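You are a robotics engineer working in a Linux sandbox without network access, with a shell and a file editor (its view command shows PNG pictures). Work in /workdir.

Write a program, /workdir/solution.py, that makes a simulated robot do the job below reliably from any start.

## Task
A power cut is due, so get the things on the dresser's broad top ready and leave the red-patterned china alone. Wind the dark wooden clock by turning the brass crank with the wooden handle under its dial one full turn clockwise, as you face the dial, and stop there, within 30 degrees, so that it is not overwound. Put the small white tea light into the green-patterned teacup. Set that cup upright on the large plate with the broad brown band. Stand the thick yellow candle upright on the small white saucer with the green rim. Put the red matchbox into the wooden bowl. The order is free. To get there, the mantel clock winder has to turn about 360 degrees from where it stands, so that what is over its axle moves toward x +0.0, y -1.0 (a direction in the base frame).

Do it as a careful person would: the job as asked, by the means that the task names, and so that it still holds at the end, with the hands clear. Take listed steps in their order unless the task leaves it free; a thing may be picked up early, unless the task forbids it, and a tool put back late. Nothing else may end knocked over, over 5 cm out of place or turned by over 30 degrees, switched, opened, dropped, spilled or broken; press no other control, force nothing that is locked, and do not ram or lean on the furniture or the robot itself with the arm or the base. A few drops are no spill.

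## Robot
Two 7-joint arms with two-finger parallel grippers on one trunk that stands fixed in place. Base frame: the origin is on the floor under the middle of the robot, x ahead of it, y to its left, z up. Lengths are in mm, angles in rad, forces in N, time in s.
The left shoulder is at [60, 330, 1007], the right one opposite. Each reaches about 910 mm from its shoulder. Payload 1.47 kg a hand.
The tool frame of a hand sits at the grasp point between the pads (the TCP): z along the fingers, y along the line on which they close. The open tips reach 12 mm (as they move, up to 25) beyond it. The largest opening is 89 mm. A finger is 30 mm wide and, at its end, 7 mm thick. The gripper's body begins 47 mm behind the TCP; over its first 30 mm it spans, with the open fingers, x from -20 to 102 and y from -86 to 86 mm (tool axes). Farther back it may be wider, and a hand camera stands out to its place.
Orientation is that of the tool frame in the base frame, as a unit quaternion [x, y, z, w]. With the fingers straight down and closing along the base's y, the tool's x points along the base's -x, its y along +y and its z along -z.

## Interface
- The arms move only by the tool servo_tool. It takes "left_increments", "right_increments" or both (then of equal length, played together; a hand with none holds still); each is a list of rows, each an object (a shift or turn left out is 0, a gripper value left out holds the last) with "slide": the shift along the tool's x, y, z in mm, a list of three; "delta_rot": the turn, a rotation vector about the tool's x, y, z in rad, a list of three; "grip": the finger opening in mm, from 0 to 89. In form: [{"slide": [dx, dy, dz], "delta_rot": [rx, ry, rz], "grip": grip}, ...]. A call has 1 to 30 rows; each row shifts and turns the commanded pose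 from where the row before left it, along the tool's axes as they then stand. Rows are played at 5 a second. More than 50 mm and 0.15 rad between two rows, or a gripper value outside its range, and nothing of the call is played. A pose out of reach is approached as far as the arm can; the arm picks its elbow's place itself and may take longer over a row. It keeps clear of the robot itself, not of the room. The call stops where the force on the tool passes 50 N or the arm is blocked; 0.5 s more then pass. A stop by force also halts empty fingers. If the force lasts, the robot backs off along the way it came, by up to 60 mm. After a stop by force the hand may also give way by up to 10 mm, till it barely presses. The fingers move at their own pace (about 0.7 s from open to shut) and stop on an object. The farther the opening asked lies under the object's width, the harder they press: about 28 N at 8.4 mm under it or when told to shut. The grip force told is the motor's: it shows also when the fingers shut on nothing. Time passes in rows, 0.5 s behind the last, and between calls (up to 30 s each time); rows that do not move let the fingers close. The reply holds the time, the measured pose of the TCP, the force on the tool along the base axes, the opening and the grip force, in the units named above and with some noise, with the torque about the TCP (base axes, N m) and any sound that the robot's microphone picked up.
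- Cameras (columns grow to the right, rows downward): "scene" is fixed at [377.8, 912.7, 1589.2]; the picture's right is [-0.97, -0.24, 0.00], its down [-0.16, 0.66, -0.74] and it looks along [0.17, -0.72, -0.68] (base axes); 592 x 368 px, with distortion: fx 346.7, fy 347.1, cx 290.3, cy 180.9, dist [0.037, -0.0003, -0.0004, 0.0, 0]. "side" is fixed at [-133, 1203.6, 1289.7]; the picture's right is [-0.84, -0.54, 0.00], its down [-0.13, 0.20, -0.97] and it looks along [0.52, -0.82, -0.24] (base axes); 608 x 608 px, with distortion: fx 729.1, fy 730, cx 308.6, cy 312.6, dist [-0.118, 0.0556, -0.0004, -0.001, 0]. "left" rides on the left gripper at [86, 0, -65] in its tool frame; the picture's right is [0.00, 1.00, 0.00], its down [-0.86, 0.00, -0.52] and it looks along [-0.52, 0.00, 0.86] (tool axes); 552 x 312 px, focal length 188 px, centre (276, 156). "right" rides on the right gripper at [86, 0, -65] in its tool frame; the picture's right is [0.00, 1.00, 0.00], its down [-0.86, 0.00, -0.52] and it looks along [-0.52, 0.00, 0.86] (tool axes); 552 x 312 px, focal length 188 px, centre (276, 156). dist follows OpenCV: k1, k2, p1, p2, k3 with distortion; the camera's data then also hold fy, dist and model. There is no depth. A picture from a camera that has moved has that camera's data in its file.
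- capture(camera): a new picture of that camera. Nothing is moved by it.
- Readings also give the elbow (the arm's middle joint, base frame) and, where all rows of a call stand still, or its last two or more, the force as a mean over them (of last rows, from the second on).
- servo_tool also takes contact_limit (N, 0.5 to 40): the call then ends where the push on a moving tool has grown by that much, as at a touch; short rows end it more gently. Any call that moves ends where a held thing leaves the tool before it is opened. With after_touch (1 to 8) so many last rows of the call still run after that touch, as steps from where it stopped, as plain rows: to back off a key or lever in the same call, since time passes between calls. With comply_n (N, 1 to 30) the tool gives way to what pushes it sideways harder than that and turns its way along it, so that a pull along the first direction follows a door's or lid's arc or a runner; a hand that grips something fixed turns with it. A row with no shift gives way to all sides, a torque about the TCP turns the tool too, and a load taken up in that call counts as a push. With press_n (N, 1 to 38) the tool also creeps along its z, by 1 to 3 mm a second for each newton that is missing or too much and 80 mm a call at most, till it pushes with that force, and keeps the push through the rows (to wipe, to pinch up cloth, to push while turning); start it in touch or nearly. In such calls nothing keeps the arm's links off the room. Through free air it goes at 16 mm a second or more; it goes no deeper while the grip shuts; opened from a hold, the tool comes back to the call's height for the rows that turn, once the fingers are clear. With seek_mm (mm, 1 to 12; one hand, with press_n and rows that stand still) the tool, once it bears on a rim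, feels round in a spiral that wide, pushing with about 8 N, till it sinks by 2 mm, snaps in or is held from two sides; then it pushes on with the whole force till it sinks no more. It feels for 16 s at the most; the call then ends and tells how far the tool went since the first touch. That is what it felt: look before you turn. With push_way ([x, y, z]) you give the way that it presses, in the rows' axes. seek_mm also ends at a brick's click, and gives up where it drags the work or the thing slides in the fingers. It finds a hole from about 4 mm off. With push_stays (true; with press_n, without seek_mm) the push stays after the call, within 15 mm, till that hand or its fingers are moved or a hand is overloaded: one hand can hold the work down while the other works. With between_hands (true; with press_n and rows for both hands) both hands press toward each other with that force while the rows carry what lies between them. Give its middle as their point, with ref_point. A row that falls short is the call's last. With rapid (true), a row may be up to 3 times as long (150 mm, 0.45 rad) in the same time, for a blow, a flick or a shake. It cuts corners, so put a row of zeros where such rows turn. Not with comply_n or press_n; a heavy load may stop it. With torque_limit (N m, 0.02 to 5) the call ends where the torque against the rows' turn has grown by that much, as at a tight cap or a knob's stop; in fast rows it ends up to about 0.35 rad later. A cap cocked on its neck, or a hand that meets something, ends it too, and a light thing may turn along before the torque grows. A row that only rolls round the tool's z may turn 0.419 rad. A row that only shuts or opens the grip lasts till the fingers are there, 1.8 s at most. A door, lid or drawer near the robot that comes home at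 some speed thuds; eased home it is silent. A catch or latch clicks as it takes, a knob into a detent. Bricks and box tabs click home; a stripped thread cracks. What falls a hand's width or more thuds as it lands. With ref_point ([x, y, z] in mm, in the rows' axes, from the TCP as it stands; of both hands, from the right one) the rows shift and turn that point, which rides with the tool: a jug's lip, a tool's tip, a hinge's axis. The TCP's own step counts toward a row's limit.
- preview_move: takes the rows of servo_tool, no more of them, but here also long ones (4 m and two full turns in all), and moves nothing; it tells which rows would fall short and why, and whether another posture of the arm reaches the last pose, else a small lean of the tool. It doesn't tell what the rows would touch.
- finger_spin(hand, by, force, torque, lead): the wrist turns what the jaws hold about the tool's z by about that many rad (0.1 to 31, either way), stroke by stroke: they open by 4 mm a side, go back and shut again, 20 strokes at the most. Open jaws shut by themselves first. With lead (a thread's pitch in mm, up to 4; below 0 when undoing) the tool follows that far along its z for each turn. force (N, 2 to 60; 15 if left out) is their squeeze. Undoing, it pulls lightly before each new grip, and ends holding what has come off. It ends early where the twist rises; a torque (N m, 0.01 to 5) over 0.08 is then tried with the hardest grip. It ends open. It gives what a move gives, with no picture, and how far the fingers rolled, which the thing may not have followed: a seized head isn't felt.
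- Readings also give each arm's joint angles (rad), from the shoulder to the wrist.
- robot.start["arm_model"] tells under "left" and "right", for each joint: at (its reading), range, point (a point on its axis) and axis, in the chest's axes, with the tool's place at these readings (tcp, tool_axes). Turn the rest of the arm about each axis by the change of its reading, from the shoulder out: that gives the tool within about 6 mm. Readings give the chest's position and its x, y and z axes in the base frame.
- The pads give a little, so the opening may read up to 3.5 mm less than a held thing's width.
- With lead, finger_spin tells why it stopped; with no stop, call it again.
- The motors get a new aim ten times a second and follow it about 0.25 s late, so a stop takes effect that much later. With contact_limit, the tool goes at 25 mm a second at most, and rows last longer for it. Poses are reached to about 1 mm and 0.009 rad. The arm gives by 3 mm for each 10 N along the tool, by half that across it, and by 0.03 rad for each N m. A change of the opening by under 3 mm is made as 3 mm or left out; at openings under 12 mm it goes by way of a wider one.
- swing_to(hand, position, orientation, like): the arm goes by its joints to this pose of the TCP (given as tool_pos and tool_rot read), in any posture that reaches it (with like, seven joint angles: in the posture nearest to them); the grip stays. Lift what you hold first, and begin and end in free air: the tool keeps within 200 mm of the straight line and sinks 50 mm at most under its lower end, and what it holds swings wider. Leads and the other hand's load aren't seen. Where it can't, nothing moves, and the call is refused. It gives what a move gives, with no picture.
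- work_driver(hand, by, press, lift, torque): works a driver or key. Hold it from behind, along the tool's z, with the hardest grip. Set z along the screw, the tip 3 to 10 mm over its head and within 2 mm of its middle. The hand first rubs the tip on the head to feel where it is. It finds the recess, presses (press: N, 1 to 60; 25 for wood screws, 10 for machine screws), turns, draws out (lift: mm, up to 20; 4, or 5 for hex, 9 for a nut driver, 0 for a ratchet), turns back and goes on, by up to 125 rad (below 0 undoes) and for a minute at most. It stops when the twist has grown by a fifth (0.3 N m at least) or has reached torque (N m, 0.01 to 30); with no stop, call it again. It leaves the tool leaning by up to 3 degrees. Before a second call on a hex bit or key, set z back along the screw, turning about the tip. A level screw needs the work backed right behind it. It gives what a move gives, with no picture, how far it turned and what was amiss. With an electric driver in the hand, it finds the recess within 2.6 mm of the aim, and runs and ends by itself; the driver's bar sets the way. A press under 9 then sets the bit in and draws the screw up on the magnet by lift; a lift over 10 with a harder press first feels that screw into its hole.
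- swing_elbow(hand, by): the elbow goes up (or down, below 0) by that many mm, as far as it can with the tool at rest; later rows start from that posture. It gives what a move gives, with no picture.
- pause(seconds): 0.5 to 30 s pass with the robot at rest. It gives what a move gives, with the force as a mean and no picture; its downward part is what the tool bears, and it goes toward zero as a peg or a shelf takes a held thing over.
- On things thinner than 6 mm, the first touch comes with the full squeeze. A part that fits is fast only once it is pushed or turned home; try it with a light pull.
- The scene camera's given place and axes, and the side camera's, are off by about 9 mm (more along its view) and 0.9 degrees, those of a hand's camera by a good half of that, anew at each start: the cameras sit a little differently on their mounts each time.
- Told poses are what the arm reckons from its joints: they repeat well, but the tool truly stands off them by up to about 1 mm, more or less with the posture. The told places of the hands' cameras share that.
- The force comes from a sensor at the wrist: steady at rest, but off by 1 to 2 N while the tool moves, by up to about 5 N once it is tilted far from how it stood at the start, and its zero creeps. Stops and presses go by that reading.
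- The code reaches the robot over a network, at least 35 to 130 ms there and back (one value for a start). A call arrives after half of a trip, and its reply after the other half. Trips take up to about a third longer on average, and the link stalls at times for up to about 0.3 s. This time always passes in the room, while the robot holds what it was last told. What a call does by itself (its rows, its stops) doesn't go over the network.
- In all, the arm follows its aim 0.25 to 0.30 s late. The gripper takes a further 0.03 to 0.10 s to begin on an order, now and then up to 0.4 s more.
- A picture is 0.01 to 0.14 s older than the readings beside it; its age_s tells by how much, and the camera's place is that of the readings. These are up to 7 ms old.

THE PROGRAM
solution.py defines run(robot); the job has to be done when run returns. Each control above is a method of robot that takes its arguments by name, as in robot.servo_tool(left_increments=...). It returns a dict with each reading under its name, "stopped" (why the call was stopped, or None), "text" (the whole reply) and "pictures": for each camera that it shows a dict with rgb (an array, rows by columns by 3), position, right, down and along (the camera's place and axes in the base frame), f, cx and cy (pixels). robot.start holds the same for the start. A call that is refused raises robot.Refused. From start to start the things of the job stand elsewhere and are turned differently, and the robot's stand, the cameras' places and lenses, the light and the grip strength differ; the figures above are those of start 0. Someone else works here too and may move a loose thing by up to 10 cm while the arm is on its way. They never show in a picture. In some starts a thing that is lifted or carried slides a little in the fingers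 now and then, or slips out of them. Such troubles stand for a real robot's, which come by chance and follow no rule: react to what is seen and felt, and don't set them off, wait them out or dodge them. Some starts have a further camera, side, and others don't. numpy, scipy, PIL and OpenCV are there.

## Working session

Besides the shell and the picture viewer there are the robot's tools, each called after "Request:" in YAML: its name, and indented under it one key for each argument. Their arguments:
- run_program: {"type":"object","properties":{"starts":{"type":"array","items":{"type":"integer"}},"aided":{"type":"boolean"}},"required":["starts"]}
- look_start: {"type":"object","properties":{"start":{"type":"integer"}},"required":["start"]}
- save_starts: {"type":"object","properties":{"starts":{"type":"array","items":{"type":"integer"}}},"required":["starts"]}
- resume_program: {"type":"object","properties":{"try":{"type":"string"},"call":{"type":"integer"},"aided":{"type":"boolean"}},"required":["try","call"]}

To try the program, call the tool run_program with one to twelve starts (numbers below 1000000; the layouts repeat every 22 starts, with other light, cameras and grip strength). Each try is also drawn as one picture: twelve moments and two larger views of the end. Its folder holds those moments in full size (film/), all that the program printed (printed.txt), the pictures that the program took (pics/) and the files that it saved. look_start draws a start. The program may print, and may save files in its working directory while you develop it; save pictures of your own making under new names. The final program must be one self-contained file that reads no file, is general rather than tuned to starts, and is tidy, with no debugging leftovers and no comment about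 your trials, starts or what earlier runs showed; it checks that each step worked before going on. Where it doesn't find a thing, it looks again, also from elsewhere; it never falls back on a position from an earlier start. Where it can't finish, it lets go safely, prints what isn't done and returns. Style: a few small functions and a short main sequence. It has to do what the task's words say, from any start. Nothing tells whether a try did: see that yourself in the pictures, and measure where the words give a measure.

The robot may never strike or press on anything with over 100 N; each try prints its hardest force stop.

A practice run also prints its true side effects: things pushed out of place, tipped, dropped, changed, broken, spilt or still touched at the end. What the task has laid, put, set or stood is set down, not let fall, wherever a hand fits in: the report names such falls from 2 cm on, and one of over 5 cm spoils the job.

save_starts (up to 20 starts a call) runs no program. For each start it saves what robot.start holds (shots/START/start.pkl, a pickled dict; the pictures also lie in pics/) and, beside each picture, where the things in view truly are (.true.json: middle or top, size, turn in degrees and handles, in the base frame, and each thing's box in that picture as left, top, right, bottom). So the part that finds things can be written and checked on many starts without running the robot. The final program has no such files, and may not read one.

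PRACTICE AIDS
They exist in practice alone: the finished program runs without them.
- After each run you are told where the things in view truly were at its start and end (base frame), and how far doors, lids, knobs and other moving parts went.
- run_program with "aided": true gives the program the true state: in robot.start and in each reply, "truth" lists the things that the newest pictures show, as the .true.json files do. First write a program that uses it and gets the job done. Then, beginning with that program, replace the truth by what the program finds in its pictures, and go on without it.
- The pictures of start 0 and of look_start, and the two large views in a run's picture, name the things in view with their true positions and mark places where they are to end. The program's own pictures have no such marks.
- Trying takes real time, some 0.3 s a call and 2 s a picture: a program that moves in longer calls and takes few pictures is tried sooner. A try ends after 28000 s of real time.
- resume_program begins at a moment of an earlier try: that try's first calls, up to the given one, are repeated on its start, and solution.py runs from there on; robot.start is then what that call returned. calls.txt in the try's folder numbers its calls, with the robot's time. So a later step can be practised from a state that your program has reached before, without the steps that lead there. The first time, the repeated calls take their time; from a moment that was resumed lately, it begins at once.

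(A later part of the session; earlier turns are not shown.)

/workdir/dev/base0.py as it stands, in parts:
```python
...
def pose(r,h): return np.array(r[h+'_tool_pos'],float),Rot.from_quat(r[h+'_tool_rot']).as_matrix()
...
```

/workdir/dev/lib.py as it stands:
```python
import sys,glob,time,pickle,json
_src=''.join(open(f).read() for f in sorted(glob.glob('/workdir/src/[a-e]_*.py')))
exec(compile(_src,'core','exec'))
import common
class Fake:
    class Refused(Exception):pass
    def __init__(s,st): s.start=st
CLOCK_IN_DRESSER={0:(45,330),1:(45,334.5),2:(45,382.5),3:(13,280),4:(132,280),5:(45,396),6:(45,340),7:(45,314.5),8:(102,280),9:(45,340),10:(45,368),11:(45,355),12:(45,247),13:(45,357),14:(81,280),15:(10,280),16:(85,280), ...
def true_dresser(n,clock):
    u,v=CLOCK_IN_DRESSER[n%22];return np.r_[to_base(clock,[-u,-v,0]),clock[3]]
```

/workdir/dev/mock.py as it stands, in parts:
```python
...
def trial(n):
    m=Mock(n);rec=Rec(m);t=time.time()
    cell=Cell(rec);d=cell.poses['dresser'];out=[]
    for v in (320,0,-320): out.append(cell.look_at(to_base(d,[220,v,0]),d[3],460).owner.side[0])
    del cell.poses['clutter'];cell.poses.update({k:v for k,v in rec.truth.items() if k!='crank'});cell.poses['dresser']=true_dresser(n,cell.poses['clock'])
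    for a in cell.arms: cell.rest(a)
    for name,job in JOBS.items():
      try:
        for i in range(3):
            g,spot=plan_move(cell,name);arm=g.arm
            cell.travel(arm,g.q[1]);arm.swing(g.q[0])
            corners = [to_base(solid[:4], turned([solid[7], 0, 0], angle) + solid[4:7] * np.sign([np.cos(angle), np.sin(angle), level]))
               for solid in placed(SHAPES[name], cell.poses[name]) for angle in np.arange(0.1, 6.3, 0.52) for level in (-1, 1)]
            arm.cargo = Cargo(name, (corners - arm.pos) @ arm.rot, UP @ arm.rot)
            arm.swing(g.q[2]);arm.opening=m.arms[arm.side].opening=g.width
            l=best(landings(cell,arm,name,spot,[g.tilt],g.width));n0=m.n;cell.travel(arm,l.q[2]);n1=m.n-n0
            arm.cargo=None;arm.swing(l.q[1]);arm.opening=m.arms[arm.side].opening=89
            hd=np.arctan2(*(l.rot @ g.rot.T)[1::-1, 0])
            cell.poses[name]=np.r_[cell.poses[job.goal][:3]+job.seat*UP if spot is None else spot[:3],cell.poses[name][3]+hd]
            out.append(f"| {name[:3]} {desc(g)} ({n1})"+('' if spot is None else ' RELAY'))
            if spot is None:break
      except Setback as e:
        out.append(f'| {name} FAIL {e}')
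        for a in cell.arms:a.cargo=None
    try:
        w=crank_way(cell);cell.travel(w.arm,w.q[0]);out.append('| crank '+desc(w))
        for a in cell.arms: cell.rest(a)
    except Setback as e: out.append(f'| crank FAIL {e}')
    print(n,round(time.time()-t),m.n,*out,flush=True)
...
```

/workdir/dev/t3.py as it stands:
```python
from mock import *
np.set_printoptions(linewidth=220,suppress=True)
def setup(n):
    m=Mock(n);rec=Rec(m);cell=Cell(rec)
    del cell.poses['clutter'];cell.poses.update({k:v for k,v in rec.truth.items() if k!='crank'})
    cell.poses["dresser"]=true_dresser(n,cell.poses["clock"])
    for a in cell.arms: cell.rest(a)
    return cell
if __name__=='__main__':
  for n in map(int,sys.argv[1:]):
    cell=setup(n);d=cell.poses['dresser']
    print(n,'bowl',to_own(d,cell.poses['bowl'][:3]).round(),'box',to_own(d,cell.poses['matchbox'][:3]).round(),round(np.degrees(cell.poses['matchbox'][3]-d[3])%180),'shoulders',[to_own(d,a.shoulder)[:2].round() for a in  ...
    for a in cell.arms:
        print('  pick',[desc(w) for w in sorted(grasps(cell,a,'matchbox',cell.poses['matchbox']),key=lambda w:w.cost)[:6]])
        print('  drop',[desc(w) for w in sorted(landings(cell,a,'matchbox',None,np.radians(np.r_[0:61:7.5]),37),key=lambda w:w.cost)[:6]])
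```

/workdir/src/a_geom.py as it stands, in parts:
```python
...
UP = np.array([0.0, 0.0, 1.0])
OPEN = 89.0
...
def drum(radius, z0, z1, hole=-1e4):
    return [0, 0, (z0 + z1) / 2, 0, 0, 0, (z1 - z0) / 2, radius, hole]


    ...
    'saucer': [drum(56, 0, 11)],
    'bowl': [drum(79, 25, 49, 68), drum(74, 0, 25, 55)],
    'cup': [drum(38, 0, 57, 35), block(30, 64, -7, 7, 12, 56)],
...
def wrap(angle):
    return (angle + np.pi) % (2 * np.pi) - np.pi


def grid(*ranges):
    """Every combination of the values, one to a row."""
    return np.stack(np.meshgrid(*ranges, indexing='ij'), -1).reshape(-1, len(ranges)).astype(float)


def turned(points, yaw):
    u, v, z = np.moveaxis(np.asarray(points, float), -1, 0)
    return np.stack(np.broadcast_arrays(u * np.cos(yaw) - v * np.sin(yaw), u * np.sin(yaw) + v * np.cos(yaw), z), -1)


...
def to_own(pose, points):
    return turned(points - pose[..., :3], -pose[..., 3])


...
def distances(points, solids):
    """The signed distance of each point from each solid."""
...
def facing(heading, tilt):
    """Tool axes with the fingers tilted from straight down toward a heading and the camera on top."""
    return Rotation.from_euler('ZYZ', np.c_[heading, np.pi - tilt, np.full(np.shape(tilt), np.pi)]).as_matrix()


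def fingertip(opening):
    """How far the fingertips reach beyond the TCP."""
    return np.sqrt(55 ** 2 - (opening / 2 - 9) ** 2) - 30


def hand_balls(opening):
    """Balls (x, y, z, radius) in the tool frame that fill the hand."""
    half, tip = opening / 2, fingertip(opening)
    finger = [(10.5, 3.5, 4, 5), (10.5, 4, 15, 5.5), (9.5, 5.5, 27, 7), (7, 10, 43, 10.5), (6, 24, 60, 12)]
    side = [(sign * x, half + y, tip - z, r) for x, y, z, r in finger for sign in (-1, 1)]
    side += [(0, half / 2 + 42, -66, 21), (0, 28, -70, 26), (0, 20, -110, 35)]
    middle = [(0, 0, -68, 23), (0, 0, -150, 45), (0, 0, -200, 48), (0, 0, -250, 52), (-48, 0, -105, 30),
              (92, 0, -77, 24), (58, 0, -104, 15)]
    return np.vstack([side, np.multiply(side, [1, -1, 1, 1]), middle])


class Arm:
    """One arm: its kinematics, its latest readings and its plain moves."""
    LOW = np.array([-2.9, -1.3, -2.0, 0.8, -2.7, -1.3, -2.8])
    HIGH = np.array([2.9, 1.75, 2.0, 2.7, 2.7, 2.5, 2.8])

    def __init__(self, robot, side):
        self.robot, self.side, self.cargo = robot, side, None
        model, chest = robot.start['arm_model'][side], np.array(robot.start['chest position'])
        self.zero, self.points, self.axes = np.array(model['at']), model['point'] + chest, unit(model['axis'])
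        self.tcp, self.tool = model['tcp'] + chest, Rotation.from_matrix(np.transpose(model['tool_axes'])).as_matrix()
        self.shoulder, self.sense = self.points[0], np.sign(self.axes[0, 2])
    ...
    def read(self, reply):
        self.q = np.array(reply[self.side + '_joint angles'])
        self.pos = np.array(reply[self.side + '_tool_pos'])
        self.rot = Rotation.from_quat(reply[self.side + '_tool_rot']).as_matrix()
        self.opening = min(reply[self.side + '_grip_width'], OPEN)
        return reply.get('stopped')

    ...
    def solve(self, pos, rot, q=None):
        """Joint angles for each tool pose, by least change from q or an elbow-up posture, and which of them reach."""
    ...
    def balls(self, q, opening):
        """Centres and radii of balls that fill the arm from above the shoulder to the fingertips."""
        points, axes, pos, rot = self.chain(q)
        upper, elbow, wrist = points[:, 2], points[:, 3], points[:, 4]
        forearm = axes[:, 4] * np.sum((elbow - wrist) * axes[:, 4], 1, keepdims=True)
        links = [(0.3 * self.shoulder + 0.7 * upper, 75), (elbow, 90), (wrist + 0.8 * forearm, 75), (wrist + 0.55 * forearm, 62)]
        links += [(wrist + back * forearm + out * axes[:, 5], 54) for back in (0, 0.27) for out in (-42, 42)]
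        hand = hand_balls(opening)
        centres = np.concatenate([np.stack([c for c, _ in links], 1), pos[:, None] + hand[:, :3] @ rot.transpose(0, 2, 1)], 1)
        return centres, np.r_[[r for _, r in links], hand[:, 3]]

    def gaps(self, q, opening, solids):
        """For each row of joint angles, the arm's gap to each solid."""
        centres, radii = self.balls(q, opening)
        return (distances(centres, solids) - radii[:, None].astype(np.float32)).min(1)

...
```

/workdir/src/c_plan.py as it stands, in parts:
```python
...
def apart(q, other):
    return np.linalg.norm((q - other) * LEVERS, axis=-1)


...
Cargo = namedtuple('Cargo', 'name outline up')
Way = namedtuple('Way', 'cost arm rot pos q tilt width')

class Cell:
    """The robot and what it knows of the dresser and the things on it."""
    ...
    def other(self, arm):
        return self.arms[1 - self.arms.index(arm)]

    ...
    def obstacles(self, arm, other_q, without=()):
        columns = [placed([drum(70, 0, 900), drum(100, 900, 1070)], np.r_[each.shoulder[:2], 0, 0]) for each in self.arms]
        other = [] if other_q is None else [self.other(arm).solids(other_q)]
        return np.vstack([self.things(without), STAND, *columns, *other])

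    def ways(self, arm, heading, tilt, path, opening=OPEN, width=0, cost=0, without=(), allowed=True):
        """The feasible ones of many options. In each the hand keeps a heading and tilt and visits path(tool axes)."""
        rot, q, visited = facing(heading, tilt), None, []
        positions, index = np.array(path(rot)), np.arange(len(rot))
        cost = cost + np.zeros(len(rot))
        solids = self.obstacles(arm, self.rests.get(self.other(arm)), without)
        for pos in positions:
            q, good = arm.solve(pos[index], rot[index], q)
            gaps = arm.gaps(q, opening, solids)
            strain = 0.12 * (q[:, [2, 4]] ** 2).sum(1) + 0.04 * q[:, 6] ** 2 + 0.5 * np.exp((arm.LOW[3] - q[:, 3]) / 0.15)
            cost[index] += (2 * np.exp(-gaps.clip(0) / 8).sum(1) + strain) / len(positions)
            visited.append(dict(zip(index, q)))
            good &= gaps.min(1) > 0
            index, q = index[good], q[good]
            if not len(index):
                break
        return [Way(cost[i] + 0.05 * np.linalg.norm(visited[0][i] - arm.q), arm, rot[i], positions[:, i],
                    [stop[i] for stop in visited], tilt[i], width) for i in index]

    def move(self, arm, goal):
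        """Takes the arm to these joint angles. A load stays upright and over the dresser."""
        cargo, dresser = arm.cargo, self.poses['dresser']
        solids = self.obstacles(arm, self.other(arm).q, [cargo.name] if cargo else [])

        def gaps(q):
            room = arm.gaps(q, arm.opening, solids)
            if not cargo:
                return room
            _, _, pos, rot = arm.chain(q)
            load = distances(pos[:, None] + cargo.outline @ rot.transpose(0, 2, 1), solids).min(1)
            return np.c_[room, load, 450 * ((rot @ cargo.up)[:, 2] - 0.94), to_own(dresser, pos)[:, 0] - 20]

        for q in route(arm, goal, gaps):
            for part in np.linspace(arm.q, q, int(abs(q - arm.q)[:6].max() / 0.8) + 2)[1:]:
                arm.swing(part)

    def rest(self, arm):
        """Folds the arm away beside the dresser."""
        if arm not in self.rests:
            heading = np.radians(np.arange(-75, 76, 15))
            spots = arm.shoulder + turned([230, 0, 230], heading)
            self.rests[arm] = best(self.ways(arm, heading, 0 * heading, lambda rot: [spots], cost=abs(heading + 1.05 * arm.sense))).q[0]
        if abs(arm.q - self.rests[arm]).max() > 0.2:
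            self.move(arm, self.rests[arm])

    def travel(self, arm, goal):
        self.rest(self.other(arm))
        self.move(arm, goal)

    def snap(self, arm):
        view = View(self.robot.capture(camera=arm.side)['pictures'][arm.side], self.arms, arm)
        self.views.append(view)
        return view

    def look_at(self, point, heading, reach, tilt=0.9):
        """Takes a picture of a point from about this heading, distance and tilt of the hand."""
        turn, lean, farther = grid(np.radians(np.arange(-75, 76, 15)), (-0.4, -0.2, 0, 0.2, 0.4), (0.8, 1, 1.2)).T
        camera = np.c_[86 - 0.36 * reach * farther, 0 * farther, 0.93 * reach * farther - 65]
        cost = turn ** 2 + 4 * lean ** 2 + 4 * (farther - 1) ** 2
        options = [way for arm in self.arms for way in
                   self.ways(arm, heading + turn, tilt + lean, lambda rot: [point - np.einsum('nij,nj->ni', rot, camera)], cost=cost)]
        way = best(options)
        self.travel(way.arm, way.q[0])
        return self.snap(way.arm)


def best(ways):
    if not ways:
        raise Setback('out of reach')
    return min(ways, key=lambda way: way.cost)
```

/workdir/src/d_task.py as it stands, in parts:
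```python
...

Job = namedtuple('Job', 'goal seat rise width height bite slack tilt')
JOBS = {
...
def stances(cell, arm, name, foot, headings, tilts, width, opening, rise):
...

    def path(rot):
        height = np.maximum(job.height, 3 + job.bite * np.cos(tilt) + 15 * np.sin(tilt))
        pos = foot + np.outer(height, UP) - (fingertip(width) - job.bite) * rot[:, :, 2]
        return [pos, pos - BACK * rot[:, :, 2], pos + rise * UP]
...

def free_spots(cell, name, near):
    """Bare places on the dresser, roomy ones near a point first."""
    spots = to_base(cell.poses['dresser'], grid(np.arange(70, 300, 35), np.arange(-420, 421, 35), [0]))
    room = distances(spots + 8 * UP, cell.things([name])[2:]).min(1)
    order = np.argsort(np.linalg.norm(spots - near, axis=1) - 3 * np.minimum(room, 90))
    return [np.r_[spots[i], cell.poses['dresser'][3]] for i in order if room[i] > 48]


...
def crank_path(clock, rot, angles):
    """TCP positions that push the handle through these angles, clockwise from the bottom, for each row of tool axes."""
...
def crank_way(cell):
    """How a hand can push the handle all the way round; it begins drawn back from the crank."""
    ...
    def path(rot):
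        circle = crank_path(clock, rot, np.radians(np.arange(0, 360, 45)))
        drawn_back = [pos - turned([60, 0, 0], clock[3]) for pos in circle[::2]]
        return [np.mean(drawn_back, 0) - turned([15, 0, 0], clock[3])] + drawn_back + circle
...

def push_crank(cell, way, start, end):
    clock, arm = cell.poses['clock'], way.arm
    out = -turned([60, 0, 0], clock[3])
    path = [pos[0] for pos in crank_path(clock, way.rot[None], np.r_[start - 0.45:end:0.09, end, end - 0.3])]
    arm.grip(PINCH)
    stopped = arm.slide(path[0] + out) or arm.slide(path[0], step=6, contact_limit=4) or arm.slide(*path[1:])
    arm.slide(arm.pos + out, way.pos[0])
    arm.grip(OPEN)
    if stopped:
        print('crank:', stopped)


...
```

```bash
cd /workdir/src; python - <<'E'
s=open('a_geom.py').read()
a=s.index("def hand_balls");b=s.index("class Arm")
s=s[:a]+'''# Balls that fill the hand: x, y, z and radius in the tool frame, and how y and z follow the opening and the tips.
FINGER = [(10.5, 3.5, -4, 5), (10.5, 4, -15, 5.5), (9.5, 5.5, -27, 7), (7, 10, -43, 10.5), (6, 24, -60, 12)]
HAND_SIDE = [(sign * x, y, z, r, 0.5, 1) for x, y, z, r in FINGER for sign in (-1, 1)] + [
    (0, 42, -66, 21, 0.25, 0), (0, 28, -70, 26, 0, 0), (0, 20, -110, 35, 0, 0)]
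HAND = np.vstack([HAND_SIDE, np.multiply(HAND_SIDE, [1, -1, 1, 1, -1, 1]), [
    (0, 0, -68, 23, 0, 0), (0, 0, -150, 45, 0, 0), (0, 0, -200, 47, 0, 0), (0, 0, -250, 52, 0, 0),
    (-48, 0, -105, 30, 0, 0), (92, 0, -77, 24, 0, 0), (58, 0, -104, 15, 0, 0)]])


'''+s[b:]
s=s.replace('''        hand = hand_balls(opening)
        centres = np.concatenate([np.stack([c for c, _ in links], 1), pos[:, None] + hand[:, :3] @ rot.transpose(0, 2, 1)], 1)
        return centres, np.r_[[r for _, r in links], hand[:, 3]]
''','''        opening = np.reshape(opening, (-1, 1))
        hand = HAND[:, :3] + np.stack([0 * opening * HAND[:, 4], opening * HAND[:, 4], fingertip(opening) * HAND[:, 5]], -1)
        centres = np.concatenate([np.stack([c for c, _ in links], 1), pos[:, None] + hand @ rot.transpose(0, 2, 1)], 1)
        return centres, np.r_[[r for _, r in links], HAND[:, 3]]
''')
s=s.replace("-2.0, 0.8, -2.7","-2.0, 0.75, -2.7").replace("[drum(79, 25, 49, 68), drum(74, 0, 25, 55)]","[drum(78, 25, 48, 68), drum(74, 0, 25, 55)]")
open('a_geom.py','w').write(s)

s=open('c_plan.py').read()
a=s.index("    def ways(");b=s.index("    def move(")
s=s[:a]+'''    def ways(self, arm, rot, stops, cost, opening=OPEN, without=()):
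        """The feasible ones of many options; in each the hand keeps its axes `rot` and visits a row of `stops`."""
        solids = self.obstacles(arm, self.rests.get(self.other(arm)), without)
        cost, opening = cost + np.zeros(len(rot)), opening + np.zeros(len(rot))
        live, q, postures = np.arange(len(rot)), None, np.zeros((len(stops), len(rot), 7))
        for stop, posture in zip(stops, postures):
            q, reached = arm.solve(stop[live], rot[live], q)
            posture[live], gaps = q, arm.gaps(q, opening[live], solids)
            strain = q ** 2 @ [0, 0, 0.12, 0, 0.12, 0, 0.04] + 0.5 * np.exp((arm.LOW[3] - q[:, 3]) / 0.15)
            cost[live] += (2 * np.exp(-gaps.clip(0) / 8).sum(1) + strain) / len(stops)
            good = reached & (gaps.min(1) > 0)
            live, q = live[good], q[good]
            if not len(live):
                break
        cost += apart(postures[0], arm.q) / 8000
        return [Way(cost[i], arm, rot[i], np.array(stops)[:, i], postures[:, i], opening[i], i) for i in live]

'''+s[b:]
s=s.replace("'cost arm rot pos q tilt width'","'cost arm rot stops postures opening option'")
s=s.replace("self.ways(arm, heading, 0 * heading, lambda rot: [spots], cost=abs(heading + 1.05 * arm.sense))).q[0]","self.ways(arm, facing(heading, 0 * heading), [spots], abs(heading + 1.05 * arm.sense))).postures[0]")
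a=s.index("        options = [way for arm");b=s.index("        return self.snap(way.arm)")
s=s[:a]+'''        rot = facing(heading + turn, tilt + lean)
        way = best([way for arm in self.arms for way in self.ways(arm, rot, [point - np.einsum('nij,nj->ni', rot, camera)], cost)])
        self.travel(way.arm, way.postures[0])
'''+s[b:]
open('c_plan.py','w').write(s)

s=open('d_task.py').read()
a=s.index("Job = namedtuple");b=s.index("def free_spots")
s=s[:a]+'''Job = namedtuple('Job', 'goal seat rise drops width height bite slack tilt')
JOBS = {
    'tea light': Job('cup', seat=37, rise=40, drops=[0], width=38, height=13, bite=7, slack=4.5, tilt=23),
    'cup': Job('plate', seat=4, rise=30, drops=[0], width=75, height=57, bite=24, slack=14, tilt=60),
    'candle': Job('saucer', seat=4, rise=26, drops=[0], width=60, height=70, bite=20, slack=20, tilt=60),
    'matchbox': Job('bowl', seat=4, rise=56, drops=[0, 7, 14], width=37, height=13, bite=10, slack=10, tilt=60),
}
HEADINGS = np.radians(np.arange(-180, 180, 15))
BACK = 70
LIFT = 24


def hold_point(name, foot, rot, width):
    """Where the TCP is when fingers with these axes hold a thing that stands at foot."""
    job = JOBS[name]
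    height = np.maximum(job.height, 3 + abs(rot[:, 2]) @ [15, 0, job.bite])
    return foot + np.outer(height, UP) - (fingertip(width) - job.bite)[:, None] * rot[:, :, 2]


def grasps(cell, arm, name, pose):
    """Ways to grasp a thing, with their (tilt, width); each visits the grasp, a pose drawn back and one lifted."""
    job = JOBS[name]
    turn, tilt = grid(HEADINGS, np.radians(np.r_[0:job.tilt + 1:7.5])).T
    width, room, cost = job.width + 0 * turn, 26, tilt ** 2 * (60 / job.tilt) ** 2
    if name == 'matchbox':
        lengthwise = abs(np.sin(turn)) > 0.75
        askew = np.arcsin(abs(np.where(lengthwise, np.cos(turn), np.sin(turn))))
        width, room, cost = np.where(lengthwise, 60, 37), 24 + 38 * askew, cost + askew ** 2 * np.where(lengthwise, 25, 8)
    if name == 'cup':
        cost = cost + np.where(abs(np.sin(turn)) > 0.75, np.inf, np.sin(turn) ** 4)
    rot = facing(turn + (pose[3] if name in ('matchbox', 'cup') else 0), tilt)
    pos = hold_point(name, pose[:3], rot, width)
    found = cell.ways(arm, rot, [pos, pos - BACK * rot[:, :, 2], pos + LIFT * UP], cost, np.minimum(width + room, OPEN), [name])
    return [way._replace(option=(tilt[way.option], width[way.option])) for way in found]


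def landings(cell, arm, name, spot, holds):
    """Ways to set a thing, held with one of these (tilt, width), on a spot of the dresser or, if None, on its goal."""
    job = JOBS[name]
    foot, rise, drops = (cell.poses[job.goal][:3] + job.seat * UP, job.rise, job.drops) if spot is None else (spot[:3], LIFT, [0])
    heading, hold, drop = grid(HEADINGS, np.arange(len(holds)), drops).T
    tilt, width = np.array(holds)[hold.astype(int)].T
    rot = facing(heading, tilt)
    seated = hold_point(name, foot, rot, width)
    pos = seated + np.outer(drop, UP)
    found = cell.ways(arm, rot, [pos, pos - BACK * rot[:, :, 2], seated + rise * UP], drop / 12, width + job.slack, [name])
    return [way._replace(option=(tilt[way.option], width[way.option], drop[way.option])) for way in found]


def moves(cell, name, pose, spot):
    """The grasps of a thing at pose with which the same hand can also set it down."""
    found = []
    for arm in cell.arms:
        picks = grasps(cell, arm, name, pose)
        sets = landings(cell, arm, name, spot, sorted({pick.option for pick in picks})) if picks else []
        found += [pick._replace(cost=pick.cost + min(costs)) for pick in picks
                  if (costs := [way.cost for way in sets if way.option[:2] == pick.option])]
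    return found


'''+s[b:]
a=s.index("    def path(rot):\n        circle");b=s.index("def push_crank")
s=s[:a]+'''    rot = facing(clock[3] + turn, tilt)
    circle = crank_path(clock, rot, np.radians(np.arange(0, 360, 45)))
    drawn_back = [pos - turned([50, 0, 0], clock[3]) for pos in circle[::2]]
    stops, cost = [np.mean(drawn_back, 0)] + drawn_back + circle, 6 * turn ** 2 + 6 * (tilt - 1.3) ** 2
    return best([way for arm in cell.arms for way in cell.ways(arm, rot, stops, cost, 30, ['clock'])])


'''+s[b:]
open('d_task.py','w').write(s)
s=open('c_plan.py').read()
s=s.replace("live, q, postures = np.arange(len(rot)), None,","live, q, postures = np.flatnonzero(np.isfinite(cost)), None,")
open('c_plan.py','w').write(s)

s=open('../dev/mock.py').read()
s=s.replace("g.q[","g.postures[").replace("l.q[","l.postures[").replace("w.q[","w.postures[").replace("g.width","g.option[1]").replace("[g.tilt],g.option[1]","[g.option]")
s=s.replace("""t{np.degrees(w.tilt):.0f} w{w.width} c{w.cost:.1f}\"""","""t{np.degrees(np.arccos(-w.rot[2,2])):.0f} o{w.opening:.0f} c{w.cost:.1f}\"""")
s=s.replace("            if spot is None:break","            if spot is None:\n                if name=='tea light':del cell.poses[name]\n                if name=='matchbox':out.append(f'drop{l.option[2]:.0f}')\n                break")
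open('../dev/mock.py','w').write(s)
E
cd ../dev; cat > mall.sh <<'E'
export OMP_NUM_THREADS=1 OPENBLAS_NUM_THREADS=1; (python mock.py 0 1 2 3 4 5 6 7 8 9 10 > /tmp/m1.txt 2>&1 & python mock.py 11 12 13 14 15 16 17 18 19 20 21 > /tmp/m2.txt 2>&1; wait); cat /tmp/m1.txt /tmp/m2.txt
E
bash mall.sh
```

```text
0 10 73 l l l | tea l h345 t0 o64 c1.1 (3) | cup l h355 t7 o89 c0.2 (1) | can l h315 t30 o86 c0.6 (3) | mat r h340 t45 o89 c8.3 (1) RELAY | mat l h315 t45 o84 c4.3 (2) drop7 | crank l h340 t72 o30 c1.4
1 7 56 l l l | tea r h15 t15 o64 c2.3 (2) | cup r h355 t38 o89 c1.0 (1) | can r h330 t0 o86 c0.1 (1) | mat r h271 t38 o61 c2.7 (8) drop0 | crank l h325 t79 o30 c0.9
2 7 51 l l l | tea r h0 t8 o64 c1.5 (2) | cup r h340 t0 o89 c0.1 (1) | can r h300 t23 o86 c0.4 (3) | mat r h210 t15 o61 c1.3 (3) drop0 | crank l h315 t65 o30 c0.8
3 6 60 l l r | tea r h45 t0 o64 c1.1 (3) | cup r h10 t0 o89 c0.1 (2) | can r h45 t0 o86 c0.4 (3) | mat r h285 t52 o89 c9.6 (6) drop14 | crank r h20 t72 o30 c1.5
4 21 48 l l r | tea r h30 t0 o64 c1.2 (3) | cup r h10 t52 o89 c1.5 (2) | can r h330 t23 o86 c0.3 (2) | matchbox FAIL the matchbox cannot be brought to the bowl | crank r h0 t72 o30 c0.7
5 7 52 l l l | tea r h0 t0 o64 c1.2 (2) | cup r h340 t0 o89 c0.1 (1) | can r h315 t0 o86 c0.1 (3) | mat r h309 t23 o84 c1.6 (4) drop0 | crank l h305 t72 o30 c1.0
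6 6 57 l l l | tea l h45 t8 o64 c1.9 (2) | cup l h10 t15 o89 c0.3 (3) | can l h330 t45 o86 c0.9 (3) | mat l h2 t45 o89 c5.9 (6) drop7 | crank l h0 t72 o30 c0.6
7 7 64 l l l | tea r h30 t0 o64 c1.1 (3) | cup r h310 t53 o89 c2.2 (2) | can r h330 t0 o86 c0.2 (1) | mat r h246 t30 o61 c1.8 (6) drop0 | crank l h325 t79 o30 c0.9
8 7 41 l l r | tea r h60 t0 o64 c1.3 (2) | cup r h10 t7 o89 c0.3 (2) | can r h15 t7 o86 c0.2 (1) | matchbox FAIL the matchbox cannot be brought to the bowl | crank r h10 t65 o30 c1.2
9 6 54 l l r | tea r h45 t0 o64 c1.2 (2) | cup r h25 t45 o89 c1.1 (1) | can r h345 t0 o86 c0.1 (1) | mat r h298 t45 o81 c5.5 (5) drop7 | crank r h20 t65 o30 c1.6
10 7 64 l l l | tea r h15 t0 o64 c1.1 (2) | cup r h340 t0 o89 c0.1 (1) | can r h285 t8 o86 c0.2 (4) | mat r h339 t52 o84 c5.0 (11) drop14 | crank l h325 t79 o30 c0.9
ROUTE left matchbox [ 1.09  0.99 -0.43  0.92 -0.32  0.75  1.05] [ 0.24  0.79 -0.26  1.19 -0.21  0.45  0.54] 
 [12. 12. 12. 12. 11. 12. 13. -1. -2.  8. 14. 15. 15. 15. 16. 16.  3.  6. 11.  9.] [25 25 25 25 63 63 25 61 13 13 25 25 25 25 25 25 66 66 66  5] (20, 98)
11 11 68 l l r | tea l h330 t0 o64 c1.1 (3) | cup r h40 t60 o89 c2.1 (2) | can r h330 t45 o86 c1.6 (5) | matchbox FAIL no clear way for the left arm | crank l h320 t72 o30 c3.6
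ROUTE left matchbox [ 0.26  0.82  0.38  1.37  0.24  0.12 -0.61] [ 0.62  0.98 -0.48  0.95 -0.34  0.57  0.97] 
 [ 14.  10.   7.   4.  -0.  -5.  -8. -10. -11. -13. -15. -12.  -5.  -9. -10.  -4.   3.   7.  12.  11.] [11 11 11 11 48 48 48 48 48 18 18 19 11 18 18 18 11 11 11  5] (20, 98)
12 11 73 l l r | tea r h120 t0 o64 c1.5 (2) | cup r h10 t0 o89 c0.1 (2) | can r h0 t0 o86 c0.1 (3) | mat r h328 t38 o84 c2.7 (3) RELAY | matchbox FAIL no clear way for the left arm | crank r h20 t58 o30 c1.9
13 6 53 l l l | tea r h0 t8 o64 c1.7 (2) | cup r h340 t0 o89 c0.1 (2) | can r h315 t0 o86 c0.3 (3) | mat r h329 t30 o84 c2.2 (3) drop0 | crank l h315 t65 o30 c0.9
ROUTE left matchbox [ 0.52  1.02  0.55  0.97  0.43  0.71 -1.26] [ 0.34  0.94 -0.38  1.03 -0.24  0.38  0.69] 
 [ 12.  10.  -3. -13. -21. -28. -29. -27. -26. -27. -30. -27. -21. -14.  -5.   6.  -5.   1.   3.   9.] [24 47 47 47 47 47 47 47 47 47 47 47 47 47 47 47 18 65 65  5] (20, 96)
14 8 51 l l r | tea l h255 t0 o64 c3.0 (2) | cup r h40 t52 o89 c2.1 (5) | can r h0 t8 o86 c0.2 (1) | matchbox FAIL no clear way for the left arm | crank FAIL out of reach
15 6 47 l l r | tea l h300 t0 o64 c1.2 (3) | cup l h355 t23 o89 c0.4 (1) | can r h0 t8 o86 c0.3 (3) | mat r h329 t45 o84 c3.8 (3) drop7 | crank FAIL out of reach
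16 18 43 l l l | tea l h0 t0 o64 c1.2 (2) | cup l h355 t23 o89 c0.4 (1) | can l h300 t15 o86 c0.2 (3) | matchbox FAIL the matchbox cannot be brought to the bowl | crank l h340 t72 o30 c1.4
17 9 56 l l l | tea r h240 t0 o64 c1.4 (2) | cup r h340 t0 o89 c0.2 (2) | can r h300 t0 o86 c0.4 (1) | mat r h334 t38 o61 c2.8 (7) drop0 | crank l h315 t72 o30 c0.4
18 8 75 l l l | tea r h30 t0 o64 c1.1 (2) | cup r h310 t45 o89 c1.3 (5) | can r h285 t8 o86 c0.2 (2) | mat r h286 t52 o71 c5.9 (13) drop14 | crank l h325 t72 o30 c0.7
19 13 68 r r r | tea r h315 t0 o64 c1.0 (2) | cup r h295 t0 o89 c0.5 (1) RELAY | cup r h345 t52 o89 c2.2 (2) | candle FAIL the candle cannot be brought to the saucer | mat r h342 t52 o89 c8.8 (11) drop14 | crank r h270 t72 o30 c0.5
ROUTE right matchbox [-0.63 -0.02 -0.15  2.29 -0.88  0.45  1.31] [ 0.13  0.33 -0.35  1.8  -0.5   0.54  0.99] 
 [24. 26. 26. 20. 15. 11.  7.  4.  1. -1. -2. -3. -2. -1.  1.  0.  0.  1.  3.  6.] [47 47  5  5  5  5  5  5  5  5  5  5  5  5  5  5  5  5  5  5] (20, 96)
20 10 52 l l l | tea r h75 t0 o64 c1.4 (3) | cup r h340 t0 o89 c0.1 (2) | can r h315 t0 o86 c0.2 (4) | matchbox FAIL no clear way for the right arm | crank l h325 t72 o30 c0.4
ROUTE right matchbox [-0.48  0.22 -0.48  2.09 -1.01  0.24  1.36] [ 0.09  0.15 -0.35  2.02 -0.95  0.61  1.52] 
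 [ 4.  3.  3.  2.  0. -1. -1. -1. -0.  1.  3.  6. 10. -0.  6.  4.  6.  8. 12. 10.] [ 5  5  5  5  5  5  5  5  5  5  5  5  5 65 18 65 65 65  5  5] (20, 96)
21 9 57 l l l | tea r h345 t0 o64 c1.1 (2) | cup r h340 t0 o89 c0.2 (2) | can r h300 t0 o86 c0.2 (3) | matchbox FAIL no clear way for the right arm | crank l h315 t72 o30 c0.4
```

```bash
cd /workdir/dev; cat > t5.py <<'E'
from t3 import *
_ways=Cell.ways
def why(cell,arm,rot,stops,cost,opening=OPEN,without=()):
    sol=cell.obstacles(arm,cell.rests.get(cell.other(arm)),without)
    names=[k for k,p in cell.poses.items() if k not in without for _ in SHAPES[k]]+['stand']*3+['col']*4+['other']*40
    q=None;ok=True;G=[]
    for s in stops:
        q,r=arm.solve(s,rot,q);ok=ok&r;c,rad=arm.balls(q,opening+np.zeros(len(q)));G.append(distances(c,sol)-rad[:,None])
    G=np.stack(G,1);G[...,0]+=4;F=G.reshape(len(q),-1);m=np.where(ok&np.isfinite(cost),F.min(1),-999)
    for i in np.argsort(-m)[:6]:
        if m[i]<-900:break
        st,b,so=np.unravel_index(F[i].argmin(),G.shape[1:])
        print(f'    {arm.side} h{np.degrees(wrap(np.arctan2(rot[i,0,1],-rot[i,1,1])-cell.poses["dresser"][3])):.0f} t{np.degrees(np.arccos(-rot[i,2,2])):.0f} gap {m[i]:.0f} stop{st} ball{b} {names[so]}{so}',q[i].round(1))
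    return _ways(cell,arm,rot,stops,cost,opening,without)
n=int(sys.argv[1]);cell=setup(n);Cell.ways=why;name=sys.argv[2];d=cell.poses['dresser']
print({k:to_own(d,p[:3])[:2].round().tolist() for k,p in cell.poses.items()},[to_own(d,a.shoulder)[:2].round() for a in cell.arms])
if name=='crank':
    try:crank_way(cell)
    except Setback:pass
else:
  if name=='matchbox': cell.poses['candle'][:2]=cell.poses['saucer'][:2];del cell.poses['tea light']
  if name!='cup':cell.poses['cup'][:2]=cell.poses['plate'][:2]
  for a in cell.arms:
    print(' pick');grasps(cell,a,name,cell.poses[name])
    print(' drop');landings(cell,a,name,None,[(t,JOBS[name].width) for t in np.radians(np.r_[0:61:7.5])])
E
for a in "4 matchbox" "8 matchbox" "16 matchbox" "19 candle" "14 crank" "15 crank"; do echo == $a; python t5.py $a; done
```

```text
== 4 matchbox
{'dresser': [0.0, 0.0], 'clock': [132.0, 280.0], 'tea light': [55.0, -31.0], 'cup': [175.0, -115.0], 'plate': [321.0, -352.0], 'candle': [141.0, -472.0], 'saucer': [177.0, -115.0], 'matchbox': [73.0, -375.0], 'bowl': [401.0, 29.0]} [array([-425.,  380.]), array([-425., -280.])]
 pick
 drop
    left h-15 t60 gap -36 stop1 ball5 clock11 [ 0.5  1.1 -0.2  0.8 -0.1  0.2  0.3]
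    left h-15 t60 gap -36 stop1 ball5 clock11 [ 0.5  1.1 -0.2  0.8 -0.1  0.2  0.3]
    left h-15 t60 gap -36 stop1 ball5 clock11 [ 0.5  1.1 -0.2  0.8 -0.1  0.2  0.3]
    left h-30 t60 gap -46 stop1 ball5 clock11 [ 0.3  1.1  0.2  0.8  0.1  0.2 -0.3]
    left h-30 t60 gap -46 stop1 ball5 clock11 [ 0.3  1.1  0.2  0.8  0.1  0.2 -0.3]
    left h-30 t60 gap -46 stop1 ball5 clock11 [ 0.3  1.1  0.2  0.8  0.1  0.2 -0.3]
 pick
    right h-7 t15 gap 19 stop0 ball8 dresser0 [-0.2 -0.   0.   2.2  0.   0.7 -0.1]
    right h83 t15 gap 19 stop0 ball8 dresser0 [-0.5  0.2  0.2  1.9  0.2  1.1 -1.8]
    right h-97 t15 gap 19 stop0 ball8 dresser0 [ 0.1  0.1 -0.2  1.9 -0.3  1.1  1.7]
    right h83 t22 gap 19 stop0 ball8 dresser0 [-0.6  0.2  0.2  1.9  0.4  1.2 -1.9]
    right h-97 t22 gap 19 stop0 ball8 dresser0 [ 0.2  0.2 -0.2  1.9 -0.4  1.1  1.8]
    right h-7 t23 gap 19 stop0 ball8 dresser0 [-0.2 -0.1  0.   2.3  0.1  0.5 -0.1]
 drop
    right h0 t60 gap -1 stop0 ball16 bowl18 [ 0.6  1.1 -0.5  0.9 -0.3  0.3  0.8]
    right h15 t52 gap -6 stop0 ball4 candle16 [ 0.4  1.  -0.1  0.8 -0.1  0.4  0.2]
    right h0 t60 gap -8 stop0 ball16 bowl18 [ 0.6  1.1 -0.5  0.9 -0.3  0.3  0.8]
    right h0 t60 gap -11 stop0 ball16 bowl18 [ 0.6  1.1 -0.5  0.9 -0.2  0.3  0.8]
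    right h15 t52 gap -13 stop0 ball4 candle16 [ 0.4  1.  -0.1  0.8 -0.1  0.4  0.2]
    right h15 t52 gap -20 stop0 ball4 candle16 [ 0.4  1.  -0.1  0.8 -0.1  0.4  0.2]
== 8 matchbox
{'dresser': [0.0, 0.0], 'clock': [102.0, 280.0], 'tea light': [39.0, -180.0], 'cup': [145.0, -115.0], 'plate': [222.0, -280.0], 'candle': [43.0, -314.0], 'saucer': [147.0, -115.0], 'matchbox': [364.0, -428.0], 'bowl': [337.0, 43.0]} [array([-425.,  280.]), array([-425., -380.])]
 pick
 drop
    left h0 t45 gap 8 stop1 ball39 dresser5 [ 0.5  0.7 -0.3  1.3 -0.2  0.4  0.6]
    left h15 t45 gap 7 stop1 ball39 dresser5 [ 0.6  0.8 -0.4  1.2 -0.3  0.6  0.9]
    left h0 t52 gap 6 stop0 ball16 bowl18 [ 0.6  0.7 -0.4  1.5 -0.3  0.2  0.7]
    left h30 t52 gap 6 stop0 ball29 bowl18 [ 0.7  0.9 -0.5  1.  -0.5  0.8  1.3]
    left h15 t52 gap 6 stop0 ball29 bowl18 [ 0.8  0.8 -0.6  1.3 -0.5  0.4  1.1]
    left h15 t38 gap 5 stop1 ball39 dresser5 [ 0.6  0.8 -0.3  1.  -0.2  0.8  0.8]
 pick
    right h-60 t53 gap -3 stop0 ball9 dresser3 [ 0.4  1.1 -0.5  0.9 -0.5  1.   1.4]
    right h-45 t60 gap -12 stop0 ball9 dresser3 [ 0.5  0.9 -0.7  1.3 -0.7  0.5  1.5]
    right h-45 t52 gap -13 stop0 ball9 dresser3 [ 0.4  0.9 -0.6  1.3 -0.5  0.6  1.3]
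    right h-45 t45 gap -14 stop0 ball9 dresser3 [ 0.3  0.9 -0.5  1.1 -0.4  0.7  1.1]
    right h-45 t38 gap -15 stop0 ball9 dresser3 [ 0.2  0.9 -0.3  1.  -0.3  0.9  1. ]
    right h-60 t60 gap -16 stop1 ball38 cup14 [ 0.4  1.1 -0.6  1.  -0.6  0.9  1.6]
 drop
    right h15 t52 gap 6 stop0 ball29 bowl18 [ 0.7  1.  -0.3  0.9 -0.2  0.4  0.5]
    right h0 t60 gap -1 stop0 ball16 bowl18 [ 0.8  1.1 -0.6  0.9 -0.3  0.4  1. ]
    right h15 t52 gap -1 stop0 ball29 bowl18 [ 0.7  1.  -0.3  0.9 -0.2  0.4  0.5]
    right h15 t52 gap -7 stop0 ball29 bowl18 [ 0.7  1.  -0.3  0.9 -0.2  0.4  0.5]
    right h0 t60 gap -8 stop0 ball16 bowl18 [ 0.8  1.1 -0.6  0.9 -0.3  0.4  1. ]
    right h0 t60 gap -11 stop0 ball16 bowl18 [ 0.8  1.1 -0.6  0.9 -0.3  0.4  1. ]
== 16 matchbox
{'dresser': [0.0, 0.0], 'clock': [85.0, 280.0], 'tea light': [25.0, 120.0], 'cup': [128.0, -115.0], 'plate': [205.0, -280.0], 'candle': [30.0, -419.0], 'saucer': [130.0, -115.0], 'matchbox': [201.0, -459.0], 'bowl': [444.0, -82.0]} [array([-425.,   80.]), array([-425., -580.])]
 pick
    left h-48 t45 gap 12 stop0 ball8 dresser0 [ 0.6  0.8  0.1  1.2  0.1  0.3 -0.2]
    left h-18 t45 gap 12 stop0 ball8 dresser0 [ 1.   0.9 -0.3  1.1 -0.2  0.5  0.7]
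    left h-3 t45 gap 12 stop2 ball0 col24 [ 1.   1.  -0.4  0.9 -0.3  0.7  1. ]
    left h-3 t52 gap 12 stop0 ball0 col24 [ 1.1  1.  -0.5  1.  -0.4  0.6  1.2]
    left h-3 t60 gap 12 stop2 ball0 col24 [ 1.2  1.  -0.7  1.2 -0.5  0.5  1.4]
    left h-18 t52 gap 12 stop0 ball8 dresser0 [ 1.1  0.9 -0.5  1.3 -0.3  0.3  0.9]
 drop
    left h-30 t60 gap -1 stop0 ball16 bowl18 [-0.1  1.1  0.5  0.9  0.2  0.3 -0.8]
    left h-15 t52 gap -5 stop2 ball36 dresser5 [ 0.1  1.1  0.1  0.8  0.   0.4 -0.2]
    left h-15 t52 gap -5 stop2 ball36 dresser5 [ 0.1  1.1  0.1  0.8  0.   0.4 -0.2]
    left h-15 t52 gap -7 stop0 ball16 bowl18 [ 0.1  1.1  0.1  0.8  0.   0.4 -0.2]
    left h-30 t60 gap -8 stop0 ball16 bowl18 [-0.1  1.1  0.5  0.9  0.2  0.3 -0.8]
    left h-30 t60 gap -11 stop0 ball16 bowl18 [-0.1  1.1  0.5  0.9  0.2  0.3 -0.8]
 pick
    right h-3 t45 gap 14 stop0 ball21 dresser0 [ 0.7  0.3 -0.6  2.1 -0.7  0.   1. ]
    right h-3 t52 gap 14 stop0 ball21 dresser0 [ 1.2  0.5 -1.2  2.1 -1.1 -0.2  1.5]
    right h-3 t60 gap 12 stop0 ball21 dresser0 [ 1.3  0.8 -1.4  2.2 -0.7 -0.5  1.3]
    right h-48 t45 gap 12 stop0 ball8 dresser0 [ 0.7  0.4 -0.4  1.7 -0.8  0.9  1.7]
    right h-18 t45 gap 12 stop0 ball8 dresser0 [ 0.7  0.3 -0.5  2.  -1.   0.3  1.4]
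    right h-18 t52 gap 12 stop0 ball8 dresser0 [ 0.8  0.3 -0.6  2.  -1.4  0.3  1.8]
 drop
== 19 candle
{'dresser': [0.0, 0.0], 'clock': [45.0, 346.0], 'tea light': [133.0, 120.0], 'cup': [88.0, -49.0], 'plate': [324.0, -204.0], 'candle': [207.0, -486.0], 'saucer': [90.0, -49.0], 'matchbox': [139.0, -269.0], 'bowl': [415.0, 173.0]} [array([-815., -200.]), array([-155., -200.])]
 pick
 drop
 pick
    right h-30 t8 gap -2 stop1 ball40 dresser3 [-2.3 -0.1  0.   2.1  0.   1.  -0.2]
    right h-30 t38 gap -6 stop0 ball39 dresser3 [-2.2 -0.4 -0.   2.6  0.3  0.3 -0.4]
    right h-45 t15 gap -7 stop0 ball22 dresser3 [-2.2 -0.2 -0.   2.3 -0.1  0.8  0.2]
    right h-45 t23 gap -7 stop0 ball22 dresser3 [-2.2 -0.3 -0.   2.4 -0.1  0.6  0.2]
    right h-45 t30 gap -7 stop0 ball22 dresser3 [-2.2 -0.4 -0.   2.5 -0.1  0.5  0.2]
    right h-45 t8 gap -7 stop0 ball39 dresser9 [-2.2 -0.1 -0.   2.1 -0.   1.   0.1]
 drop
    right h-120 t15 gap 45 stop0 ball8 saucer17 [-0.9 -0.4 -0.1  2.3 -0.1  1.5  2.8]
    right h-180 t15 gap 45 stop0 ball8 saucer17 [-1.2 -0.4  0.1  2.3  0.1  1.5 -2.7]
    right h-105 t15 gap 45 stop2 ball0 col27 [-0.8 -0.5 -0.   2.4 -0.2  1.5  2.6]
    right h-90 t23 gap 44 stop0 ball8 saucer17 [-0.8 -0.4 -0.   2.4 -0.3  1.5  2.4]
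    right h165 t23 gap 44 stop0 ball8 saucer17 [-1.3 -0.4  0.   2.3  0.2  1.5 -2.6]
    right h150 t22 gap 44 stop0 ball8 saucer17 [-1.3 -0.4  0.   2.4  0.3  1.5 -2.4]
== 14 crank
{'dresser': [0.0, 0.0], 'clock': [81.0, 280.0], 'tea light': [25.0, 162.0], 'cup': [124.0, -115.0], 'plate': [347.0, -243.0], 'candle': [71.0, -386.0], 'saucer': [126.0, -115.0], 'matchbox': [65.0, -477.0], 'bowl': [426.0, 105.0]} [array([-425.,  180.]), array([-425., -480.])]
== 15 crank
{'dresser': [0.0, 0.0], 'clock': [10.0, 280.0], 'tea light': [40.0, 67.0], 'cup': [53.0, -115.0], 'plate': [130.0, -280.0], 'candle': [69.0, -471.0], 'saucer': [55.0, -115.0], 'matchbox': [355.0, -380.0], 'bowl': [268.0, 38.0]} [array([-425.,  180.]), array([-425., -480.])]
    right h40 t58 gap -8 stop2 ball37 col23 [ 1.6  0.8 -0.6  1.4 -0.6  0.2  1.1]
    right h40 t65 gap -20 stop2 ball37 col23 [ 1.7  0.9 -0.9  1.5 -0.7 -0.   1.4]
    right h40 t72 gap -27 stop2 ball37 col23 [ 1.9  1.1 -1.2  1.5 -0.6 -0.2  1.6]
    right h40 t79 gap -32 stop2 ball37 col23 [ 2.   1.3 -1.4  1.6 -0.3 -0.3  1.6]
    right h30 t79 gap -63 stop2 ball37 col23 [ 1.9  1.1 -1.2  1.4 -1.   0.1  2.1]
```

```bash
cd /workdir/dev; cat > t6.py <<'E'
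from t3 import *
for n in map(int,sys.argv[1:]):
  cell=setup(n);clock=cell.poses['clock']
  Arm.HIGH[3]=3.0
  for arm in cell.arms[:1]:
    turn,tilt,_=grid(np.radians(np.arange(-40, 41, 10)), np.radians([58, 65, 72, 79]),np.arange(30)).T
    rot = facing(clock[3] + turn, tilt)
    circle = crank_path(clock, rot, np.radians(np.arange(0, 360, 45)))
    db = [pos - turned([45, 0, 0], clock[3]) for pos in circle[::2]]
    q=RANDOM.uniform([-2,-1,-2,1,-2.5,-1.3,-2.5],[1,1,2,2.8,2.5,2.3,2.5],(len(rot),7));ok=True;G=999;E=0
    sol=cell.obstacles(arm,None,['clock'])
    q,_=arm.solve(np.mean(db,0),rot,q)
    for i,s in enumerate([np.mean(db,0)]+db+circle):
        q,r=arm.solve(s,rot,q);ok=ok&r;G=np.minimum(G,arm.gaps(q,30,sol)[:,1:].min(1));E=np.maximum(E,q[:,3])
        if i==0:q0=q
    good=np.flatnonzero(ok&(G>0));print(n,len(good))
    seen=set()
    for i in good[np.argsort(abs(turn[good])+.5*abs(tilt[good]-1.3)+2*E[good])]:
        k=(round(np.degrees(turn[i])),round(np.degrees(tilt[i])))
        if k not in seen and len(seen)<12: seen.add(k);print('  ',k,q0[i].round(1),E[i].round(2),G[i].round())
E
python t6.py 14 15 11
```

```text
14 201
   (-40, 72) [ 1.1 -1.  -1.7  2.2 -2.7 -0.7  1.2] 2.32 12.0
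   (-40, 79) [-2.1  1.6  1.7  2.2  2.7 -0.6  2.1] 2.32 29.0
   (-40, 65) [-2.1  1.3  1.8  2.2  2.7 -0.7  2.2] 2.31 19.0
   (-40, 58) [-2.1  0.7  1.5  2.2 -2.7 -0.7  1.4] 2.28 20.0
   (-30, 72) [ 0.9 -1.1 -1.6  2.4 -2.7 -0.5  1.3] 2.48 12.0
   (-30, 58) [ 0.9 -0.7 -1.5  2.3 -2.7 -0.5  1.5] 2.42 19.0
   (-30, 79) [-2.3  1.5  1.7  2.4  2.7 -0.4  2.1] 2.49 26.0
   (-20, 58) [-2.4  0.7  1.8  2.4 -2.7 -0.4  1.6] 2.55 18.0
   (-10, 58) [ 0.5 -0.7 -1.2  2.6 -2.7 -0.2  1.8] 2.66 19.0
   (-20, 65) [-2.4  0.9  1.7  2.5 -2.7 -0.3  1.5] 2.6 12.0
   (-20, 72) [ 0.7 -1.1 -1.5  2.5 -2.7 -0.2  1.3] 2.64 12.0
   (0, 58) [ 0.3 -0.7 -0.9  2.7 -2.6 -0.1  1.9] 2.75 21.0
15 74
   (-40, 72) [-2.3  1.5  1.8  2.4  2.7 -0.8  2.2] 2.48 29.0
   (-40, 79) [-2.3  1.7  1.8  2.4  2.7 -0.8  2.1] 2.48 27.0
   (-40, 65) [ 0.8 -0.8 -1.6  2.4 -2.7 -0.8  1.2] 2.47 15.0
   (-40, 58) [ 0.7 -0.7 -1.6  2.3 -2.7 -0.8  1.3] 2.46 22.0
   (-30, 72) [ 0.6 -1.  -1.6  2.5 -2.7 -0.6  1.2] 2.62 12.0
   (-30, 65) [ 0.6 -0.9 -1.5  2.5 -2.7 -0.6  1.3] 2.61 13.0
   (-30, 79) [ 0.6 -1.2 -1.7  2.5 -2.7 -0.6  1.1] 2.64 12.0
   (-20, 58) [ 0.6 -1.1 -1.   2.6  2.7 -0.5  2.6] 2.71 12.0
   (-20, 72) [ 0.4 -1.1 -1.5  2.7 -2.7 -0.4  1.3] 2.77 12.0
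   (-20, 65) [ 0.4 -0.9 -1.4  2.6 -2.7 -0.5  1.4] 2.75 12.0
   (-30, 58) [-0.3 -0.1 -0.8  2.6 -2.  -1.1  0.7] 2.73 34.0
11 207
   (-40, 72) [-2.1  1.   1.3  2.  -2.7 -0.9  1.2] 2.16 5.0
   (-40, 65) [-2.1  0.8  1.3  2.  -2.7 -0.9  1.2] 2.16 14.0
   (-40, 58) [-2.1  1.3  1.8  2.   2.7 -0.9  2.2] 2.15 19.0
   (-30, 72) [-2.3  1.   1.4  2.2 -2.7 -0.7  1.2] 2.32 12.0
   (-30, 79) [ 0.8 -1.1 -1.8  2.2 -2.7 -0.7  1.1] 2.33 12.0
   (-30, 65) [-2.3  1.3  1.8  2.2  2.7 -0.7  2.2] 2.31 20.0
   (-30, 58) [ 0.9 -1.3 -1.3  2.2  2.6 -0.8  2.4] 2.31 14.0
   (-20, 72) [ 0.7 -1.  -1.7  2.4 -2.7 -0.5  1.3] 2.47 12.0
   (-20, 65) [ 0.7 -0.9 -1.6  2.4 -2.7 -0.5  1.4] 2.46 12.0
   (-20, 79) [-2.5  1.5  1.7  2.4  2.7 -0.5  2.1] 2.48 27.0
   (-20, 58) [ 0.7 -0.7 -1.6  2.3 -2.6 -0.6  1.3] 2.44 22.0
   (-10, 58) [ 0.6 -1.  -1.1  2.4  2.7 -0.4  2.6] 2.55 12.0
```

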